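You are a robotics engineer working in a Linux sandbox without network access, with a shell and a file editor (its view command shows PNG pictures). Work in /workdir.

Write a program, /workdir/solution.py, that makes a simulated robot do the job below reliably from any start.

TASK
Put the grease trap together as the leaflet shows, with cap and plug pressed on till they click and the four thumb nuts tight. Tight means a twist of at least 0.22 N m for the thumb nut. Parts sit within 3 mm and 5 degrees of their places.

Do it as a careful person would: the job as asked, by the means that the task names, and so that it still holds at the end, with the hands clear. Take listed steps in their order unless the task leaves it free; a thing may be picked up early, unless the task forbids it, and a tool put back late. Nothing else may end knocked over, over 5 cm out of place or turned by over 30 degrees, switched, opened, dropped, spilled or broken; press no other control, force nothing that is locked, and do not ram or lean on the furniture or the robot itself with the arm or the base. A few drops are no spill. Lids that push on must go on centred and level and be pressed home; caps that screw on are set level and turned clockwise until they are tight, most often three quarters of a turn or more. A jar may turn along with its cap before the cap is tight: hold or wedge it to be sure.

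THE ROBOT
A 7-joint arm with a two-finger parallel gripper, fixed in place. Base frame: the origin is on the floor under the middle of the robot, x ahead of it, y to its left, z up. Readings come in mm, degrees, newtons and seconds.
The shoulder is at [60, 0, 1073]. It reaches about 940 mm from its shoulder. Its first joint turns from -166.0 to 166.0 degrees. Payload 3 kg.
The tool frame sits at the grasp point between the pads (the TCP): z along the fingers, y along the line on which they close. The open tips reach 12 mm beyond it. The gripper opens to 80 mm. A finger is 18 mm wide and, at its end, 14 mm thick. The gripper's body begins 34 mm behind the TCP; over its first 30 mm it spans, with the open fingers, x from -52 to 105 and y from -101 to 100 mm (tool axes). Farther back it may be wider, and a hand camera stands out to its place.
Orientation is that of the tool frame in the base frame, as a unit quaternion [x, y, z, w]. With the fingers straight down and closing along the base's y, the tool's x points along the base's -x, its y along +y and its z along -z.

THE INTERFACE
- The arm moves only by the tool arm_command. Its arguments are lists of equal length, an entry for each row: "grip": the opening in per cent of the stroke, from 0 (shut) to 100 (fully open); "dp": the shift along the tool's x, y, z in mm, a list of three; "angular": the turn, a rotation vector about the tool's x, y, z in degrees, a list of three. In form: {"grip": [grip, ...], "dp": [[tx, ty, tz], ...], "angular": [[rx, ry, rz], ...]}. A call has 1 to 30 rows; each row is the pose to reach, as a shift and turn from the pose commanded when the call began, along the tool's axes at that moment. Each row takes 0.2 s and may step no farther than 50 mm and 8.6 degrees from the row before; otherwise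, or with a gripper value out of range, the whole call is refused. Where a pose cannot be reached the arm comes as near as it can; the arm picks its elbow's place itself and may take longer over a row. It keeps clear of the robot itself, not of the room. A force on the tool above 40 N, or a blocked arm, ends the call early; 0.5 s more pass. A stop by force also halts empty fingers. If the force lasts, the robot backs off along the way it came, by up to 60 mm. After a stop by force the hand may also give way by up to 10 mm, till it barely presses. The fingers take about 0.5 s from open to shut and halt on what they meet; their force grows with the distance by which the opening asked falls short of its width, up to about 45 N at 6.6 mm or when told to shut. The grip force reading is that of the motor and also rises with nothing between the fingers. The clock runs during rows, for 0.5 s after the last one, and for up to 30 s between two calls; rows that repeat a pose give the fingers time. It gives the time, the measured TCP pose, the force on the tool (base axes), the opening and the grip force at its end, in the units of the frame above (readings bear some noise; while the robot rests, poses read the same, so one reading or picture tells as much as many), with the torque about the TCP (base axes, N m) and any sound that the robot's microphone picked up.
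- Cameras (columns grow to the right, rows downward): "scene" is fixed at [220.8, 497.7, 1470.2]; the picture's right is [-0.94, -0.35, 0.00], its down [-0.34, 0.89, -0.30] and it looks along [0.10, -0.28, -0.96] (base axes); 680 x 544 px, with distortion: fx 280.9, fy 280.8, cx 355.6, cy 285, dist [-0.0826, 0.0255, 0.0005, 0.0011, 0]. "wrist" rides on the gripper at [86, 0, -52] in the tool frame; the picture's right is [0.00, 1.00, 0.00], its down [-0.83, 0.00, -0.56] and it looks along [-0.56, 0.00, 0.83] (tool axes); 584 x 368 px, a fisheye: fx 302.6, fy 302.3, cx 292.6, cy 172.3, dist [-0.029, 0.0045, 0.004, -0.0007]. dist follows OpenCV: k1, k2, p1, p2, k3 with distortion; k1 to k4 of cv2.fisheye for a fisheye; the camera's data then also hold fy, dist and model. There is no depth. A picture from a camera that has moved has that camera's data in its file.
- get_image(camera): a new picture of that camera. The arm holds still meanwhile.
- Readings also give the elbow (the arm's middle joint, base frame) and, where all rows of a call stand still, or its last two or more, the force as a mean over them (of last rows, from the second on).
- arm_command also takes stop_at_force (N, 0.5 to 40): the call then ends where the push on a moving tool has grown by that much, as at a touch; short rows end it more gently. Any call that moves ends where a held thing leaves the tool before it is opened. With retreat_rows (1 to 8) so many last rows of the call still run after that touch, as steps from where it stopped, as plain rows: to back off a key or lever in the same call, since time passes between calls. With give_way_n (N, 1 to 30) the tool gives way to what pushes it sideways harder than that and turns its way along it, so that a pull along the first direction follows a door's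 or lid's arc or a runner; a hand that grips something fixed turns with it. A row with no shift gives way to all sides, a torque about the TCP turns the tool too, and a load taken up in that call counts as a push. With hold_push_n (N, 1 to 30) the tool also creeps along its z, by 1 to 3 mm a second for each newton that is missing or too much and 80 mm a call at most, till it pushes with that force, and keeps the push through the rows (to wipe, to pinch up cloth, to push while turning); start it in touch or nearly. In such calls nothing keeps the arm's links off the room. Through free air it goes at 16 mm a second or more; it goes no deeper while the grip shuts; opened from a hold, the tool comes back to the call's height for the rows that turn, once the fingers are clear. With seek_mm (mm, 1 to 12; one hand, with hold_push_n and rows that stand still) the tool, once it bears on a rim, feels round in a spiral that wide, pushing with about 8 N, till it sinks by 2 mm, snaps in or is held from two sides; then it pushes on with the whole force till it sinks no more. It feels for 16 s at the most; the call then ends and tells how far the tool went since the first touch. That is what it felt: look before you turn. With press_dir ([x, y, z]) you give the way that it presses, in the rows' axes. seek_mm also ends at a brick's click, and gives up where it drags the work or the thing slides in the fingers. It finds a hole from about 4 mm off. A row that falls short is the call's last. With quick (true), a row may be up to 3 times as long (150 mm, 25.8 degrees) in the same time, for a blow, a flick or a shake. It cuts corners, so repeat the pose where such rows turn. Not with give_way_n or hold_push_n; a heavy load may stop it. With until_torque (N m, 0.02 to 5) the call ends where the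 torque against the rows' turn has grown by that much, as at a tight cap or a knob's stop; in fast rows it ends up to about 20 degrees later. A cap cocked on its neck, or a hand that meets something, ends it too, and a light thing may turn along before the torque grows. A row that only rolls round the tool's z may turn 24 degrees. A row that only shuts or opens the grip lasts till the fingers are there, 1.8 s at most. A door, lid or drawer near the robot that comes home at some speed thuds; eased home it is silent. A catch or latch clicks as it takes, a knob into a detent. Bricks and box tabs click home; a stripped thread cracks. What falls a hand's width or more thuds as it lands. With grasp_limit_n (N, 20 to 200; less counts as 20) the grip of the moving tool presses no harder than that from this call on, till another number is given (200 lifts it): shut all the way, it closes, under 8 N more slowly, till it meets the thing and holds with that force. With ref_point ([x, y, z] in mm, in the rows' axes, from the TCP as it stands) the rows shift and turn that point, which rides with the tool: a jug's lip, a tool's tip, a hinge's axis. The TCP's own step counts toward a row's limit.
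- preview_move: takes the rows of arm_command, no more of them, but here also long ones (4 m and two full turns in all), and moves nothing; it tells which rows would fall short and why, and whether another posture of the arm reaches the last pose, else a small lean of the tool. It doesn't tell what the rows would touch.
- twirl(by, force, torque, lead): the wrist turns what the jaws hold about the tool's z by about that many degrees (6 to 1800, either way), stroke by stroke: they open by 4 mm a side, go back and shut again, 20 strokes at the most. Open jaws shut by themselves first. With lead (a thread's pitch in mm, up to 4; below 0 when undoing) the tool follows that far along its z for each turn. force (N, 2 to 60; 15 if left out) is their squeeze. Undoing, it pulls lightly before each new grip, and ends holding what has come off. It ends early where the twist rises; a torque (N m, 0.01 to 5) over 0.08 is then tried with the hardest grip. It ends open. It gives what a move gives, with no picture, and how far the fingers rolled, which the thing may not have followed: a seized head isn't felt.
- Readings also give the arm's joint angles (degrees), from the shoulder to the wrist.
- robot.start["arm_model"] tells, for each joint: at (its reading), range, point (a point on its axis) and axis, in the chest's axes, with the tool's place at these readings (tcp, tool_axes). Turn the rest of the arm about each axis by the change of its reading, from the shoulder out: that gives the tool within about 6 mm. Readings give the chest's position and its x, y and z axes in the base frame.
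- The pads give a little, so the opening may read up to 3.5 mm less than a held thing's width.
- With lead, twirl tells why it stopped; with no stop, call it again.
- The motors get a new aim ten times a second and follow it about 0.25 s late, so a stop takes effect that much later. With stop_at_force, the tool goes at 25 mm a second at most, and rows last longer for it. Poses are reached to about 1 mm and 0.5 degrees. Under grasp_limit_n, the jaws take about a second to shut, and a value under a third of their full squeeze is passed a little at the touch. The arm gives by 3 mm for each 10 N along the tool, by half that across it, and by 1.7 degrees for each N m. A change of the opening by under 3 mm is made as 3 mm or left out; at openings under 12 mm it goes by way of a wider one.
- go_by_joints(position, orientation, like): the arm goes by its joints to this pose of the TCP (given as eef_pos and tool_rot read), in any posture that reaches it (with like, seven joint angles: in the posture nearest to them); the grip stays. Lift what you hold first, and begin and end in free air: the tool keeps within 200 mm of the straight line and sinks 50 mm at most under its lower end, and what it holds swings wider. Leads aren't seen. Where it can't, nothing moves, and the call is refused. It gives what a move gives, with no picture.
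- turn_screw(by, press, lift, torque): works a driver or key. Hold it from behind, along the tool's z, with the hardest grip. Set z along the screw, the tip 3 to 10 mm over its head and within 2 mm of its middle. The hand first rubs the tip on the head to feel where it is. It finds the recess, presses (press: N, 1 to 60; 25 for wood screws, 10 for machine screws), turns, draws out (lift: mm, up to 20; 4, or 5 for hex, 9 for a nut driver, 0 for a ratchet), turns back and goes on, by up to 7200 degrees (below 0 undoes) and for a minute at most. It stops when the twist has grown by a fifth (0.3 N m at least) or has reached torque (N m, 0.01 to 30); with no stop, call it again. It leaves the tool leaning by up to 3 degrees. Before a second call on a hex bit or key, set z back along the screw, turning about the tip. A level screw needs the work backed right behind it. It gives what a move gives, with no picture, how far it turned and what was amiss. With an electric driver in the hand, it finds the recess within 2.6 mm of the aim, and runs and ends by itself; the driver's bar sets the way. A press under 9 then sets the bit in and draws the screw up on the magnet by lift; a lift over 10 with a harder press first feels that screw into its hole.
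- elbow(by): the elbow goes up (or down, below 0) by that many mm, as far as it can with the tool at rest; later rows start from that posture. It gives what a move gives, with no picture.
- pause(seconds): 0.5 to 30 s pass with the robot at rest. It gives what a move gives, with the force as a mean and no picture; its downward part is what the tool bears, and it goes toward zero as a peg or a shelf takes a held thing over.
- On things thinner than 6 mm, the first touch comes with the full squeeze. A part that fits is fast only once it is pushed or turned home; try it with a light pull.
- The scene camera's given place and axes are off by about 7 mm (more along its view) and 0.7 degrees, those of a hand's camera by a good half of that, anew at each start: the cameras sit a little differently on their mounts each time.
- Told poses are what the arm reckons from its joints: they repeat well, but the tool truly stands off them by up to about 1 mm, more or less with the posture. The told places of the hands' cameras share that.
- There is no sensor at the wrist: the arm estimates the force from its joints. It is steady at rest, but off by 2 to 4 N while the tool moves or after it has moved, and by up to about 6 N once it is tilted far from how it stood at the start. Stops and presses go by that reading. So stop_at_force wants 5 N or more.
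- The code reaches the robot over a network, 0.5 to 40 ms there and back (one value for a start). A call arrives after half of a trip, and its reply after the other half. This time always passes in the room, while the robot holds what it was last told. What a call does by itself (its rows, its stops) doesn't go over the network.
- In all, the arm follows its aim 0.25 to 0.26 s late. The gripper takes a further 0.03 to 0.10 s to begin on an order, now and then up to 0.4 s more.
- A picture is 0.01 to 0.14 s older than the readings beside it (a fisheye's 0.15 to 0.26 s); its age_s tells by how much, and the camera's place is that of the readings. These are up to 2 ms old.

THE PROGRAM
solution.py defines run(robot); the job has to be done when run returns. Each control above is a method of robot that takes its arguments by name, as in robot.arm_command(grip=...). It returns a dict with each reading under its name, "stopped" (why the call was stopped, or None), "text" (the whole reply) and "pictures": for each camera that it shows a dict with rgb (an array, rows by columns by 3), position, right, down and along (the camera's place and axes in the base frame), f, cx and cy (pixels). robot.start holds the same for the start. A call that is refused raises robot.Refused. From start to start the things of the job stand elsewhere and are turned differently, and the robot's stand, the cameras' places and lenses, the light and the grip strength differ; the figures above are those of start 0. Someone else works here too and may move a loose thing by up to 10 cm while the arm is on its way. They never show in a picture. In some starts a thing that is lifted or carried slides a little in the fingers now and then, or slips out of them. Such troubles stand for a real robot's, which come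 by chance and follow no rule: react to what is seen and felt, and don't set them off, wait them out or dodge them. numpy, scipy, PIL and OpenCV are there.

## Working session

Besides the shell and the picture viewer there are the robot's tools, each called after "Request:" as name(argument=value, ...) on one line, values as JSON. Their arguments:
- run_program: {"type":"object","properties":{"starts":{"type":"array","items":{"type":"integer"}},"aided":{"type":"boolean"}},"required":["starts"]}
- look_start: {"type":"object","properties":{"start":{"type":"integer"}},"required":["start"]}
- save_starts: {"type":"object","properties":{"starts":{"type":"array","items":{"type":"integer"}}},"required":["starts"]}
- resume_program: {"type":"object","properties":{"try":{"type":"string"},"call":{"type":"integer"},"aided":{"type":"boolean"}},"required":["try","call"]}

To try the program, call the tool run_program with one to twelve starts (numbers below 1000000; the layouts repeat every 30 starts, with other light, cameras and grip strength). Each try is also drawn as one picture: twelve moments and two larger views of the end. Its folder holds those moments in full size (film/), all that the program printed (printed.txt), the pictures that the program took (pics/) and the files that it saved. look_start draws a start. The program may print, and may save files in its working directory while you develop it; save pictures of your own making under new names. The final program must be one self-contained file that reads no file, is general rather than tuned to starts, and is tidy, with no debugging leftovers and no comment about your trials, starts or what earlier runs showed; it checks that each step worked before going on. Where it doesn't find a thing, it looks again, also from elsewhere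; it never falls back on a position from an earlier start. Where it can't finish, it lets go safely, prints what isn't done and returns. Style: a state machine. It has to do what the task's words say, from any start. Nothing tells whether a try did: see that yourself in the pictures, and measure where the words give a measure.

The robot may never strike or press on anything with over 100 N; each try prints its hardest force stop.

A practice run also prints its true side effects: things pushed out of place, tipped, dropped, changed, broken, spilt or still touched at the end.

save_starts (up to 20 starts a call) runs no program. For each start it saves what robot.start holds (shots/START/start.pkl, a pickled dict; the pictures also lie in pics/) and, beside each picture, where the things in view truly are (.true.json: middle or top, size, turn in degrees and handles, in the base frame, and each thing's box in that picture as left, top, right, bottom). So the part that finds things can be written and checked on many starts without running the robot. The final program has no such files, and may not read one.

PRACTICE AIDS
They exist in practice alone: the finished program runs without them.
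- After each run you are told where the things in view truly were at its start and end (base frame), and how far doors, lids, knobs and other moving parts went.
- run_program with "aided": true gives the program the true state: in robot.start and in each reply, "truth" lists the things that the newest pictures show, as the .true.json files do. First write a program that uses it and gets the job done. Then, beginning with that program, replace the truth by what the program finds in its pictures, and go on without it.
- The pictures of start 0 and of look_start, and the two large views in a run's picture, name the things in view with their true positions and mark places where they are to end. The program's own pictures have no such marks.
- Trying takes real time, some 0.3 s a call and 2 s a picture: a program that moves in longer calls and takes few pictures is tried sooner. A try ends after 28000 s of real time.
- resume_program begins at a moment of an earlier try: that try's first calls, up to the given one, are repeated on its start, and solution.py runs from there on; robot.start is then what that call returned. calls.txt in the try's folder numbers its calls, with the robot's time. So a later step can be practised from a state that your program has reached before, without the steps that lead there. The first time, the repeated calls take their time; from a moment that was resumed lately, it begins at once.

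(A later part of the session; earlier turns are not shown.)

```bash
cd /workdir && cat src/a_base.py src/d_arm.py
```

```text
"""Puts the grease trap together: plates, basket, dip pipe, cap, lid, plug, washers, thumb nuts.

Lengths are in mm and angles in degrees. A pose is a pair (position, axes) in the base frame.
"""
from collections import Counter
from contextlib import suppress
from dataclasses import dataclass, field, replace

import cv2
import numpy as np
from scipy.spatial.transform import Rotation

TABLE = 740.0
UP = np.array([0.0, 0.0, 1.0])

# ---------------------------------------------------------------- geometry


def unit(v):
    v = np.asarray(v, float)
    return v / np.linalg.norm(v, axis=-1, keepdims=True)


def turn(vector):
    return Rotation.from_rotvec(vector, degrees=True).as_matrix()


def rotvec(axes):
    return Rotation.from_matrix(axes).as_rotvec(degrees=True)


def yawed(angle):
    c, s = np.cos(np.radians(angle)), np.sin(np.radians(angle))
    return np.array([[c, -s, 0.0], [s, c, 0.0], [0.0, 0.0, 1.0]])


def bearing(v):
    return float(np.degrees(np.arctan2(v[1], v[0])))


def wrap(angle, low=-180.0, period=360.0):
    return (angle - low) % period + low


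def tilt(pose):
    return float(np.degrees(np.arccos(np.clip(pose[1][2, 2], -1, 1))))


def angle_between(a, b):
    return float(np.degrees(np.arccos(np.clip((np.trace(a[1].T @ b[1]) - 1) / 2, -1, 1))))


def at_height(p, z):
    return np.array([p[0], p[1], z], float)


def apart(p, q):
    return float(np.hypot(p[0] - q[0], p[1] - q[1]))


def compose(a, b):
    return a[0] + a[1] @ b[0], a[1] @ b[1]


def inverse(a):
    return -a[1].T @ a[0], a[1].T


def carry(pose, points):
    """Points given in the frame of a pose, in the frame that the pose is given in."""
    return np.asarray(points, float) @ pose[1].T + pose[0]


def standing(x, y, yaw=0.0, z=TABLE):
    return np.array([x, y, z], float), yawed(yaw)


def shifted(pose, by):
    return pose[0] + by, pose[1]


def spun(pose, angle):
    return pose[0], pose[1] @ yawed(angle)


# ---------------------------------------------------------------- the arm

SHOULDER = np.array([60.0, 0.0, 1073.0])
FINGERS_DOWN = np.diag([-1.0, 1.0, -1.0])
UPPER_ARM, FOREARM = 326.6, 392.8
WRIST_BACK, WRIST_SIDE = 207.0, 88.0    # from the TCP to the point where the wrist joints cross
WRIST_NEAR, WRIST_FAR = 215.0, 716.5    # how far from the shoulder that point can be
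SPIN_RANGE = (-113.0, 203.0)            # the hand's heading, counted from straight outwards
STROKE = 80.0
SHORT = "out of reach"                  # what a reply says of a row that fell short


def hand_axes(heading, pitch=0.0, roll=0.0):
    """Fingers down, the camera looking towards heading; pitch swings the tips that way, roll to its left."""
    return yawed(heading) @ turn([roll, 0, 0]) @ turn([0, -pitch, 0]) @ FINGERS_DOWN


def azimuth(p):
    return bearing(p - SHOULDER)


def wrist_distance(pose):
    back = pose[0] - WRIST_BACK * pose[1][:, 2] - SHOULDER
    along = back @ pose[1][:, 2]
    return float(np.hypot(along, np.sqrt(max(back @ back - along ** 2, 0.0)) - WRIST_SIDE))


def to_polar(pose):
    """A pose as azimuth, radius, height, spin and lean, in which a straight line is a good way to go."""
    angle = azimuth(pose[0])
    axes = yawed(-angle) @ pose[1] @ FINGERS_DOWN
    hinge = np.cross(UP, axes[:, 2])
    size = np.linalg.norm(hinge)
    lean = hinge * np.degrees(np.arctan2(size, axes[2, 2])) / max(size, 1e-9)
    spin = wrap(bearing((turn(-lean) @ axes)[:, 0]), -135.0)
    return np.array([angle, apart(pose[0], SHOULDER), pose[0][2], spin, lean[0], lean[1]])


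def from_polar(c):
    p = at_height(SHOULDER, c[2]) + yawed(c[0])[:, 0] * c[1]
    return p, yawed(c[0]) @ turn([c[4], c[5], 0.0]) @ yawed(c[3]) @ FINGERS_DOWN


def in_reach(pose):
    """The nearer the wrist, the steeper the forearm, and the less the fingers can lean outwards."""
    distance, (spin, _, inwards) = wrist_distance(pose), to_polar(pose)[3:]
    return WRIST_NEAR <= distance <= WRIST_FAR and SPIN_RANGE[0] <= spin <= SPIN_RANGE[1] and inwards >= 10 - distance / 8


def drawn_in(pose, limit=WRIST_FAR):
    """The pose, brought just as much nearer to the robot as the arm's length asks for."""
    for _ in range(6):
        excess = wrist_distance(pose) - limit
        if excess <= 0:
            break
        pose = shifted(pose, -yawed(azimuth(pose[0]))[:, 0] * (excess + 0.05))
    return pose


def in_steps(way, step, step_angle):
    """Poses along way(0..1), easing in and out, no farther apart than the steps."""
    for count in range(1, 400):
        share = np.arange(count + 1) / count
        if count > 3:
            share = 0.4 * share + 0.3 * (1 - np.cos(np.pi * share))
        poses = [way(s) for s in share]
        if all(np.linalg.norm(b[0] - a[0]) <= step and angle_between(a, b) <= step_angle for a, b in zip(poses, poses[1:])):
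            break
    return poses[1:]


def straight(a, b, step=40.0, step_angle=8.0):
    swing = rotvec(a[1].T @ b[1])
    return in_steps(lambda s: (a[0] + (b[0] - a[0]) * s, a[1] @ turn(swing * s)), step, step_angle)


def round_the_robot(a, b, step=45.0):
    first, last = to_polar(a), to_polar(b)
    return in_steps(lambda s: drawn_in(from_polar(first + (last - first) * s)) if 0 < s < 1 else (b if s else a), step, 8.2)


class Slipped(Exception):
    """What the jaws held has left them."""


class Arm:
    """Sends poses in the base frame as rows, and keeps track of the pose that is commanded."""

    def __init__(self, robot):
        self.robot = robot
        self.sounds = ""             # what the microphone has picked up
        self.gap = STROKE
        self.least_opening = 0.0     # shut jaws that read less have lost what they held
        self.read(robot.start)
        self.aim = self.pose

    def read(self, reply):
        self.reply = reply
        self.pose = np.array(reply["eef_pos"], float), Rotation.from_quat(reply["tool_rot"]).as_matrix()
        self.force, self.twist = np.array(reply["ft_force"], float), reply["wrist_torque"][2]
        self.opening = reply["opening"]
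        self.sounds += str(reply.get("heard") or "")
        return reply

    def send(self, poses, **options):
        """Goes through the poses; tells why it didn't get to the last one, or None."""
        poses = straight(self.aim, poses[0], 48.0, 25.0 if options.get("quick") else 8.4) + poses[1:]
        for first in range(0, len(poses), 30):
            rows = poses[first:first + 30]
            origin, axes = self.aim
            reply = self.read(self.robot.arm_command(
                grip=[100.0 * self.gap / STROKE] * len(rows),
                dp=[(axes.T @ (p - origin)).tolist() for p, _ in rows],
                angular=[rotvec(axes.T @ r).tolist() for _, r in rows], **options))
            stopped = reply["stopped"] or (SHORT if SHORT in reply["text"] else None)
            self.aim = self.pose if stopped or "hold_push_n" in options else rows[-1]
            if self.least_opening and not self.gap and (self.opening < self.least_opening or "left the tool" in str(stopped)):
                raise Slipped
            if stopped:
                return stopped
        return None

    def straighten(self, height):
        """Brings an elbow that has wandered off to a side back over the arm's line, at a height; tells if it did."""
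        joints = self.reply["joint angles"]
        if abs(joints[2]) < 20:
            return False
        self.line(drawn_in(shifted(self.aim, UP * max(height - self.aim[0][2], 0.0))))
        angle, _, _, spin, _, _ = to_polar(self.aim)
        like = [angle, joints[1] * np.cos(np.radians(joints[2])), 0.0, joints[3], 0.0, joints[5], -spin]
        try:
            self.read(self.robot.go_by_joints(position=self.aim[0].tolist(), like=like,
                                              orientation=Rotation.from_matrix(self.aim[1]).as_quat().tolist()))
        except self.robot.Refused:
            self.aim = self.pose
        return True

    def line(self, pose, step=40.0, **options):
        return self.send(straight(self.aim, pose, step), **options)

    def along(self, poses, step, **options):
        """Goes through the poses in rows no longer than the step."""
        rows = []
        for a, b in zip([self.aim] + poses, poses):
            swing = rotvec(a[1].T @ b[1])
            count = int(max(np.linalg.norm(b[0] - a[0]) / step, np.linalg.norm(swing) / 8.0)) + 1
            rows += [(a[0] + (b[0] - a[0]) * k / count, a[1] @ turn(swing * k / count)) for k in range(1, count + 1)]
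        return self.send(rows + rows[-1:], **options)

    def grip(self, gap):
        self.gap = gap
        self.send([self.aim])

    def travel(self, pose, height, step=45.0):
        """Up to the height, round the robot, and down to the pose."""
        lift = drawn_in(shifted(self.aim, UP * max(height - self.aim[0][2], 0.0)))
        above = drawn_in(shifted(pose, UP * max(height - pose[0][2], 0.0)))
        poses = []
        for a, b, way in ((self.aim, lift, straight), (lift, above, round_the_robot), (above, pose, straight)):
            if np.linalg.norm(a[0] - b[0]) > 0.2 or not np.allclose(a[1], b[1], atol=2e-3):
                poses += way(a, b, step)
        return self.send(poses + [pose] * 2)
```

```bash
cd /workdir && cat src/c_find.py; cat dev/ev.sh; cat dev/tr.py; cat dev/mk.sh
```

```text
# ---------------------------------------------------------------- what the things look like
# Each thing has its frame in the middle of its foot, x along its length. The trap's and the lid's x point to OUT.

RIM_X, RIM_Y, RIM_Z = 134.6, 79.65, 152.5
FLOOR_Z, LEDGE_Z, STUD_Z = 8.0, 66.0, 176.0
SOCKET = np.array([99.2, 0.0, 38.0])
STUDS = [(x, y) for x in (-80.0, 80.0) for y in (-98.0, 98.0)]
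LID_Z, LID_TOP, PLUG_X = 152.0, 5.0, -88.0
LID_X, LID_Y, ON_LID = 139.1, 111.1, TABLE + LID_Z + LID_TOP


def rim_edges(eye):
    return frame_edges((0, 0, RIM_Z), RIM_X, RIM_Y, "light", "ridge", margin=6.0)


def empty_trap_edges(eye):
    crossing = SOCKET + (eye - SOCKET) * (RIM_Z - SOCKET[2]) / (eye[2] - SOCKET[2])
    if abs(crossing[0]) > RIM_X - 20 or abs(crossing[1]) > RIM_Y - 20:
        return rim_edges(eye)
    return rim_edges(eye) + [arc_edge(SOCKET, 22.9, "blue", middle=bearing(SOCKET - eye), span=170, count=20),
                             arc_edge(SOCKET, 18.6, "blue", middle=bearing(eye - SOCKET), span=150, count=16, hole=True)]


def lid_edges(eye):
    edges = frame_edges((0, 0, LID_TOP), LID_X, LID_Y, "light", "jumps", margin=14.0, spacing=7.0)
    edges += [arc_edge((x * 127.1, y * 99.1, LID_TOP), 12.0, "light", "jumps", middle=bearing((x, y)), span=90, count=4)
              for x in (-1, 1) for y in (-1, 1)]
    edges += frame_edges((-118.2, -45, LID_TOP), 15.0, 9.2, "red", margin=1.0, spacing=3.0)
    edges += frame_edges((112.0, -45, LID_TOP), 18.0, 9.2, "blue", margin=1.0, spacing=3.0)
    return edges


def bare_lid_edges(eye):
    holes = [arc_edge((x, y, LID_TOP), 4.5, "dark", count=10) for x, y in STUDS]
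    return lid_edges(eye) + holes + [arc_edge((PLUG_X, 0, LID_TOP), 12.4, "dark", count=14)]


def plate_edges(eye, colour):
    edges = block_edges(eye, (-77.2, -2.1, 22.0), (77.2, 2.1, 139.0), colour, spacing=6.0)
    if abs(eye[1]) < 8 and abs(eye[0]) > 79:
        end = np.sign(eye[0])
        edges += [line_edge((77.2 * end, -1, 0), (77.2 * end, 1, 0), (end, 0, -1), colour, weight=3.0),
                  line_edge((77 * end, -1, 139), (77 * end, 1, 139), (end, 0, 1), colour, "jumps", 2.0)]
    return edges


def basket_edges(eye):
    return (frame_edges((0, 0, 51.0), 73.0, 35.4, "light", "ridge", 0.5, margin=4.0)
            + block_edges(eye, (-24.4, -5.6, 54.2), (24.4, 5.6, 77.4), "red", spacing=2.5))


def pipe_edges(eye):
    edges = turned_edges(eye, [Drum(0.0, 118.0, 18.0, "light")], "jumps")
    for z, way in ((0.0, -1), (118.0, 1)):
        if way * unit(eye - UP * z)[2] > 0.5:
            edges += [arc_edge(UP * z, 18.0, "light", middle=bearing(eye), span=180, count=14),
                      arc_edge(UP * z, 14.45, "light", count=28, hole=True)]
    return edges


def washer_edges(eye):
    return (turned_edges(eye, [Drum(0.0, 9.0, 13.1, "light")], "jumps")
            + [arc_edge((0, 0, 9), 4.4, "light", count=12, hole=True),
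               arc_edge((0, 0, 9), 12.8, "light", middle=bearing(eye), span=130, count=10)])


def standing_washer_edges(eye):
    """A washer on its edge, x downwards: the top of its rim is brighter than its faces and the bench."""
    arcs = [arc_edge(UP * z, 12.8, "light", middle=180, span=110, count=14) for z in (0, 9)]
    return washer_edges(eye)[:-2] + [Edge(arc.points, arc.along, UP * way, "light") for arc, way in zip(arcs, (-1, 1))]


def hub_edges(eye):
    """The foot of the brass hub under a nut's knob, which shows against any background from a low angle."""
    return [arc_edge((0, 0, 0), 8.2, "yellow", middle=bearing(eye), span=130, count=18)]


# ---------------------------------------------------------------- spotting things in a picture


def from_above(view, name, z, fineness=190):
    """The signal on a level, as seen from straight above: the picture, its points, and their spacing."""
    height = view.eye[2] - z
    step = max(1.0, height / fineness)
    middle = view.eye + unit(at_height(view.axes[:, 2], 0.0)) * 0.6 * height
    line = np.arange(-1.25 * height, 1.25 * height, step)
    points = np.stack(np.broadcast_arrays(middle[0] + line[None], middle[1] + line[:, None], z), -1)
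    return view.read(name, points).astype(np.float32), points, step


def peaks(score, least, spacing, count):
    tops = np.argwhere((score >= cv2.dilate(score, np.ones((spacing, spacing)))) & (score > least))
    return sorted(map(tuple, tops), key=lambda at: -score[at])[:count]


def spot_rings(view, z, signal, rings):
    """Places on a level that look like these rings, given as (outer radius, value), with the likeness."""
    image, points, step = from_above(view, signal, z)
    shown = np.isfinite(image).astype(np.float32)
    image = {"light": np.log(np.abs(image) + 12), "black": image / 80}.get(signal, image)
    image = np.nan_to_num(image - np.nanmean(image))
    half = int(rings[-1][0] / step)
    radius = np.hypot(*np.mgrid[-half:half + 1, -half:half + 1]) * step
    window = (radius <= rings[-1][0]).astype(np.float32)
    window /= window.sum()
    pattern = np.select([radius <= outer for outer, _ in rings], [value for _, value in rings]).astype(np.float32)
    share = cv2.filter2D(shown, -1, window)

    def mean(picture, kernel=1.0):
        return cv2.filter2D(picture, -1, kernel * window) / np.maximum(share, 0.1)

    level, model = mean(image), mean(shown, pattern)
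    spread = (np.abs(mean(image ** 2) - level ** 2) + 0.05 ** 2) * (np.abs(mean(shown, pattern ** 2) - model ** 2) + 1e-4)
    score = (mean(image, pattern) - level * model) / np.sqrt(spread) * np.clip(5 * share - 3.3, 0, 1)
    return [(standing(*points[at][:2]), float(score[at])) for at in peaks(score, 0.42, half | 1, 14)]


def patches(view, colour, z):
    """The outlines of the patches of a colour, laid on a level."""
    mask = ((view.signal("is " + colour) > 0.5) & (view.clear > 0)).astype(np.uint8)
    outlines = [c[:, 0] for c in cv2.findContours(mask, cv2.RETR_EXTERNAL, cv2.CHAIN_APPROX_NONE)[0] if len(c) > 12]
    return [view.on_level(c, z)[:, :2].astype(np.float32) for c in outlines if view.rays(c)[:, 2].max() < -0.25]


def sides(outline, tolerance):
    corner = cv2.approxPolyDP(cv2.convexHull(outline), tolerance, True)[:, 0].astype(float)
    return sorted(zip(corner, np.roll(corner, 1, 0)), key=lambda side: -apart(*side))


def spot_plate(view, z, colour):
    guesses = []
    for outline in patches(view, colour, z + 139):
        for a, b in [side for side in sides(outline, 3.5) if 125 < apart(*side) < 300][:4]:
            for end, way in ((a, unit(b - a)), (b, unit(a - b))):
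                guesses.append((standing(*(end + 77 * way), bearing(way)), 1.0))
    return guesses


def spot_basket(view, z):
    return [(standing(*cv2.minAreaRect(outline)[0], bearing(a - b)), 1.0) for outline in patches(view, "red", z + 67)
            if 350 < cv2.contourArea(outline) < 3200 for a, b in sides(outline, 2.0)[:3]]


def spot_lid(view, z):
    red, blue = ([np.array(cv2.minAreaRect(outline)[0]) for outline in patches(view, colour, z + LID_TOP)
                  if 200 < cv2.contourArea(cv2.convexHull(outline)) < 1100] for colour in ("red", "blue"))
    return [(standing(*((a + b) / 2 + yawed(bearing(b - a))[:2, :2] @ [3.1, 45.0]), bearing(b - a)), 1.0)
            for a in red for b in blue if abs(apart(a, b) - 230) < 14]


def best_turned(image, points, step, yaws, rate, count):
    """Rates a picture in each of these turns; the best places, each with its turn."""
    size, found = len(image), []
    for yaw in yaws:
        turning = cv2.getRotationMatrix2D((size / 2, size / 2), yaw, 1.0)
        _, best, _, at = cv2.minMaxLoc(rate(cv2.warpAffine(image, turning, (size, size))))
        column, row = cv2.invertAffineTransform(turning) @ [*at, 1.0]
        found.append((best, standing(*(points[0, 0, :2] + step * np.array([column, row])), yaw)))
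    return [(pose, 1.0) for _, pose in sorted(found, key=lambda f: -f[0])[:count]]


def spot_rim(view, z):
    """The rectangles of the rim's size that have the most thin bright line along their sides."""
    image, points, step = from_above(view, "light", z + RIM_Z, 110)
    shown = cv2.erode(np.isfinite(image).astype(np.uint8), np.ones((7, 7)))
    line = np.clip(cv2.morphologyEx(np.nan_to_num(image), cv2.MORPH_TOPHAT, np.ones((4, 4))) / 14, 0, 1)
    line = np.where(shown, cv2.dilate(line, np.ones((2, 2))), 0.25).astype(np.float32)
    long, short = round(RIM_X / step), round(RIM_Y / step)

    def rate(turned):
        rows, columns = cv2.blur(turned, (2 * long, 1)), cv2.blur(turned, (1, 2 * short))
        return np.roll(rows, short, 0) * np.roll(rows, -short, 0) * np.roll(columns, long, 1) * np.roll(columns, -long, 1)

    return best_turned(line, points, step, np.arange(0.0, 180.0, 1.5), rate, 4)


def spot_lying_pipe(view, z):
    """The bars of the pipe's size that have the clearest edges all round."""
    image, points, step = from_above(view, "light", z + 18, 150)
    long, short = round(59 / step), round(18.5 / step)

    def rate(turned):
        across, along = (np.clip(np.abs(np.nan_to_num(np.gradient(turned, axis=k))) / 5, 0, 1) for k in (0, 1))
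        rows = cv2.dilate(cv2.blur(across * (1 - along), (2 * long, 1)), np.ones((3, 1)))
        columns = cv2.dilate(cv2.blur(along, (1, short)), np.ones((1, 7)))
        return np.roll(rows, short, 0) * np.roll(rows, -short, 0) * np.sqrt(np.roll(columns, long, 1) * np.roll(columns, -long, 1))

    return best_turned(image, points, step, np.arange(0.0, 180.0, 3.0), rate, 8)


# ---------------------------------------------------------------- the kinds of thing


def ring(radius, heights, centre=(0.0, 0.0)):
    angle = np.linspace(0, 2 * np.pi, int(radius) + 3, endpoint=False)
    return np.array([[centre[0] + radius * np.cos(a), centre[1] + radius * np.sin(a), z] for a in angle for z in heights])


def fence(half_x, half_y, heights, centre=(0.0, 0.0)):
    flat = np.vstack([edge.points for edge in frame_edges((*centre, 0), half_x, half_y, "", margin=-2.0, spacing=7.0)])
    return np.vstack([flat + UP * z for z in heights])


@dataclass(eq=False)
class Kind:
    name: str
    edges: object            # its outline, as seen from a place
    spot: object             # guesses of its pose in a picture
    body: np.ndarray         # points on its surface
    period: float            # the turn after which it is the same again; 0 if it is round
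    width: float = 0.0       # between the jaws
    hold: float = 0.0        # the TCP's height over its foot
    floor: float = 2.0       # the height over its foot that the finger tips must stay above
    leeway: float = 0.0      # how far along its length it may be taken off its middle
    foot: float = TABLE      # the height at which it waits
    count: int = 1
    lobes: int = 0
    tilts: tuple = ()        # how it can lie when it has fallen over
    spot_fallen: object = None    # guesses of its pose then
    waist: float = 0.0       # the place on its axis at which it is taken then

    def __post_init__(self):
        self.extent = np.array([at_height(self.body.min(0), 0.0), self.body.max(0)])
        self.size, self.height = np.hypot(*self.extent[1, :2]), self.extent[1, 2]

    def outline(self, pose):
        return standing_washer_edges if self is WASHER and tilt(pose) > 45 else self.edges


def by_rings(height, signal, *rings):
    return lambda view, z: spot_rings(view, z + height, signal, rings)


def plate(name, colour):
    return Kind(name, lambda eye: plate_edges(eye, colour), lambda view, z: spot_plate(view, z, colour),
                fence(77, 2, np.linspace(7, 139, 12)), 180, 4.0, 131.0, leeway=45.0, foot=TABLE + 8)


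def knob(name, stem, head, likeness, width, hold, floor, count=1):
    """A lobed head on a short stem."""
    spot = by_rings(18, likeness, (head.radius, 1), (head.radius + 9, 0))
    return Kind(name, lambda eye: turned_edges(eye, (head, stem)), spot,
                np.vstack([ring(width / 2, (head.low, head.top)), ring(stem.radius, [0.0])]), 0, width, hold, floor,
                count=count, lobes=head.lobes, tilts=(54, 90, 180), spot_fallen=spot, waist=(head.low + head.top) / 2)


STUD_POINTS = np.vstack([ring(4, (158, 167, STUD_Z), stud) for stud in STUDS])
TRAP = Kind("trap", rim_edges, spot_rim, np.vstack(
    [fence(RIM_X + 1.5, RIM_Y + 1.5, np.linspace(8, 152, 13)), STUD_POINTS]
    + [fence(16, 14, (152,), stud) for stud in STUDS]
    + [fence(14, 27, np.linspace(72, 132, 6), (x, 0)) for x in (-150, 150)]), 180)
SCREEN, WEIR, SCUM = plate("screen plate", "green"), plate("weir plate", "yellow"), plate("scum plate", "blue")
PLATES = SCREEN, WEIR, SCUM
RACK = fence(86, 22, (0, 20))    # the share of the plates' stand that is round one plate
BASKET = Kind("basket", basket_edges, spot_basket,
              np.vstack([fence(74, 37, (15, 27, 39, 51)), fence(24, 6, (66, 78))]), 180, 12.0, 77.0, 56.0, 10.0)
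PIPE = Kind("dip pipe", pipe_edges, by_rings(118, "light", (14.4, 0), (18, 1), (22, 0)), ring(18, np.linspace(0, 118, 11)),
            0, 36.0, 120.0, tilts=(90,), spot_fallen=spot_lying_pipe, waist=100.0)
CAP = knob("cap", Drum(0, 10, 14, "blue"), Drum(10, 25.5, 19.8, "blue", 12, 1.0), "is blue", 40.0, 29.0, 11.4)
PLUG = knob("plug", Drum(0, 7.5, 12, "orange"), Drum(7.5, 23.5, 18.8, "orange", 10, 1.2), "is orange", 38.0, 26.0, 9.5)
LID = Kind("lid", bare_lid_edges, spot_lid,
           np.vstack([fence(LID_X, LID_Y, (LID_TOP,)), fence(39, 8, (20, 33))]), 360, 16.0, 23.0, 7.0, 12.0)
WASHER = Kind("washer", washer_edges, by_rings(9, "light", (4.4, 0.4), (13, 1), (19, 0)), ring(13, (0, 9)),
              0, 26.0, 13.7, 1.7, count=4, tilts=(90,), spot_fallen=by_rings(20, "light", (9, 1), (19, 0)), waist=4.5)
NUT = knob("thumb nut", Drum(0, 13.6, 8.2, "yellow"), Drum(13.6, 26, 17, "black", 6, 3.4), "black", 36.0, 23.0, 2.0, 4)
PRESSED = PIPE, CAP, PLUG
FALLEN = 25.0                # the tilt beyond which a part counts as lying
PARTS = [SCREEN, WEIR, SCUM, BASKET, PIPE, CAP, LID, PLUG, WASHER, NUT]


def best_of(fits):
    return max(fits, key=lambda fit: fit.support)


def middle_of(kind, pose):
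    return carry(pose, UP * kind.height / 2)


def fit_part(kind, views, guess, shift, rise=0.0, lean=0.0, reaches=(7, 4, 2.5)):
    """The fit near a guess; lobes are tried in two turns."""
    spin = 10.0 if kind.lobes else (shift / 2 if kind.period else 0.0)
    return best_of(Fit(views, kind.outline(guess), spun(guess, angle), (shift, shift, rise, lean, lean, spin), reaches)
                   for angle in ((0, 180 / kind.lobes) if kind.lobes else (0,)))


def fit_fallen(kind, views, middle, heading, z):
    """The best fit among the ways in which a part can lie on a level, about this middle."""
    fits, half_lobe = [], 180 / kind.lobes if kind.lobes else 0.0
    for angle in kind.tilts:
        for way in [0] if kind is PIPE else (0, half_lobe) if angle == 180 else range(0, 360, 45):
            axes = yawed(heading + way) @ turn([0, angle, 0]) @ yawed(half_lobe)
            guess = at_height(middle - axes[:, 2] * kind.height / 2, z - (kind.body @ axes[2]).min()), axes
            fits.append(Fit(views, kind.outline(guess), guess, (5, 5, 0, 0, 0, 15), (8, 4, 2.5), axes=np.eye(3)))
    return best_of(fits)


def fit_askew(kind, views, guess):
    """The best fit of a plate, the basket or the lid that leans on something, its top about where the guess has it."""
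    top = UP * kind.height
    guesses = [compose(guess, (top - turn([lean, 0, 0]) @ top, turn([lean, 0, 0])))
               for lean in (range(-24, 25, 12) if kind in PLATES else [0])]
    return best_of(fit_part(kind, views, guess, 8.0, 10.0, 8.0, (12, 8, 4, 2.5)) for guess in guesses)


def askew_fits(kind, view, views, z):
    """Such fits wherever one of the pictures has a likeness of the part, on a level or propped up over it."""
    fits = [fit_askew(kind, views, (at_height(place, z + rise), axes))
            for rise in ([0] if kind in PLATES else [0, 20]) for (place, axes), _ in kind.spot(view, z + rise)]
    return [fit for fit in fits if tilt(fit.pose) < FALLEN]


def seat_fits(kind, views, seat, rises):
    """Fits of a part that stands so far over its seat or beside it, or leans out of it."""
    guesses, fits = [shifted(seat, UP * rise) for rise in rises], []
    for foot, axes in [] if kind.period else list(guesses):
        for top in [top for (top, _), _ in kind.spot(views[0], foot[2]) if 4 < apart(top, foot) < 70]:
            guesses.append((at_height(top, foot[2]), axes))
            guesses += [(foot, turn(np.degrees(np.cross(UP, top - foot)) / kind.height) @ axes)] * (kind is PIPE)
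    for view in views if kind.period else []:
        fits += [fit for fit in askew_fits(kind, view, views, seat[0][2]) if apart(fit.pose[0], seat[0]) < 150]
    return fits + [fit_part(kind, views, guess, 6.0, 6.0, 5.0) for guess in guesses]


def sightings(kind, view, z, slack=0.0, fallen=False):
    """Things of a kind that a picture shows on a level, give or take the slack: (pose, score), the best first."""
    fits = [(fit_part(kind, [view], (at_height(place, z), axes), 6.0, slack, slack / 8), likeness)
            for (place, axes), likeness in kind.spot(view, z) if apart(place, SHOULDER) < 1000]
    upright = [fit.pose[0] for fit, _ in fits if fit.support > 0.7]
    for (place, axes), likeness in kind.spot_fallen(view, z) if fallen and kind.tilts else []:
        if likeness > 0.55 and apart(place, SHOULDER) < 1000 and all(apart(place, other) > 15 for other in upright):
            fits.append((fit_fallen(kind, [view], place, bearing(axes[:, 0]), z), min(0.9 * likeness, 0.8)))
    if fallen and kind.period and not upright:
        fits += [(fit, 0.8) for fit in askew_fits(kind, view, [view], z)]
    kept = []
    for pose, score in sorted(((fit.pose, fit.support * likeness * min(1.0, fit.shown / 0.7)) for fit, likeness in fits),
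                              key=lambda sighting: -sighting[1]):
        middle = middle_of(kind, pose)
        if score > 0.3 and all(apart(middle, middle_of(kind, other)) > (60 if kind.period else 20) for other, _ in kept):
            kept.append((pose, score))
    return kept
#!/bin/sh
# usage: ev.sh run from to : compact log between two call numbers
f=runs/$1/log.txt; [ -f $f ] || f=runs/$1/printed.txt
awk -v a=$2 -v b=$3 '/^\[[0-9]+s c/{split($2,x,"c");c=x[2]+0} c>=a&&c<=b' $f | grep -v "^      load " | cut -c1-${4:-210}
import pickle,glob,sys,numpy as np
# tr.py run [word]: prints each new truth position of things over a run
r=sys.argv[1]; words=sys.argv[2:]; last=[]
for f in sorted(glob.glob(f'/workdir/runs/{r}/v*.pkl')):
    d=pickle.load(open(f,'rb'))
    for t in d['truth'] or []:
        if words and not any(w in t['name'] for w in words): continue
        if np.linalg.norm(np.array(t['centre'])-d['p'])<90 and d['held']: continue
        if not any(l[0]==t['name'] and np.linalg.norm(np.subtract(t['centre'],l[1]))<2.5 and abs(t['tilt']-l[2])<3 for l in last):
            last.append((t['name'],t['centre'],t['tilt']))
            if 'survey' not in f and 'calib' not in f: print(f.split('/')[-1][:-4],t['name'],t['centre'],'tilt',t['tilt'])
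cd /workdir; cat src/[a-f]*.py > final.py; cat final.py dev/dlog.py > solution.py; python3 -c "import ast;ast.parse(open('solution.py').read())"; python3 -m pyflakes final.py 2>/dev/null
```

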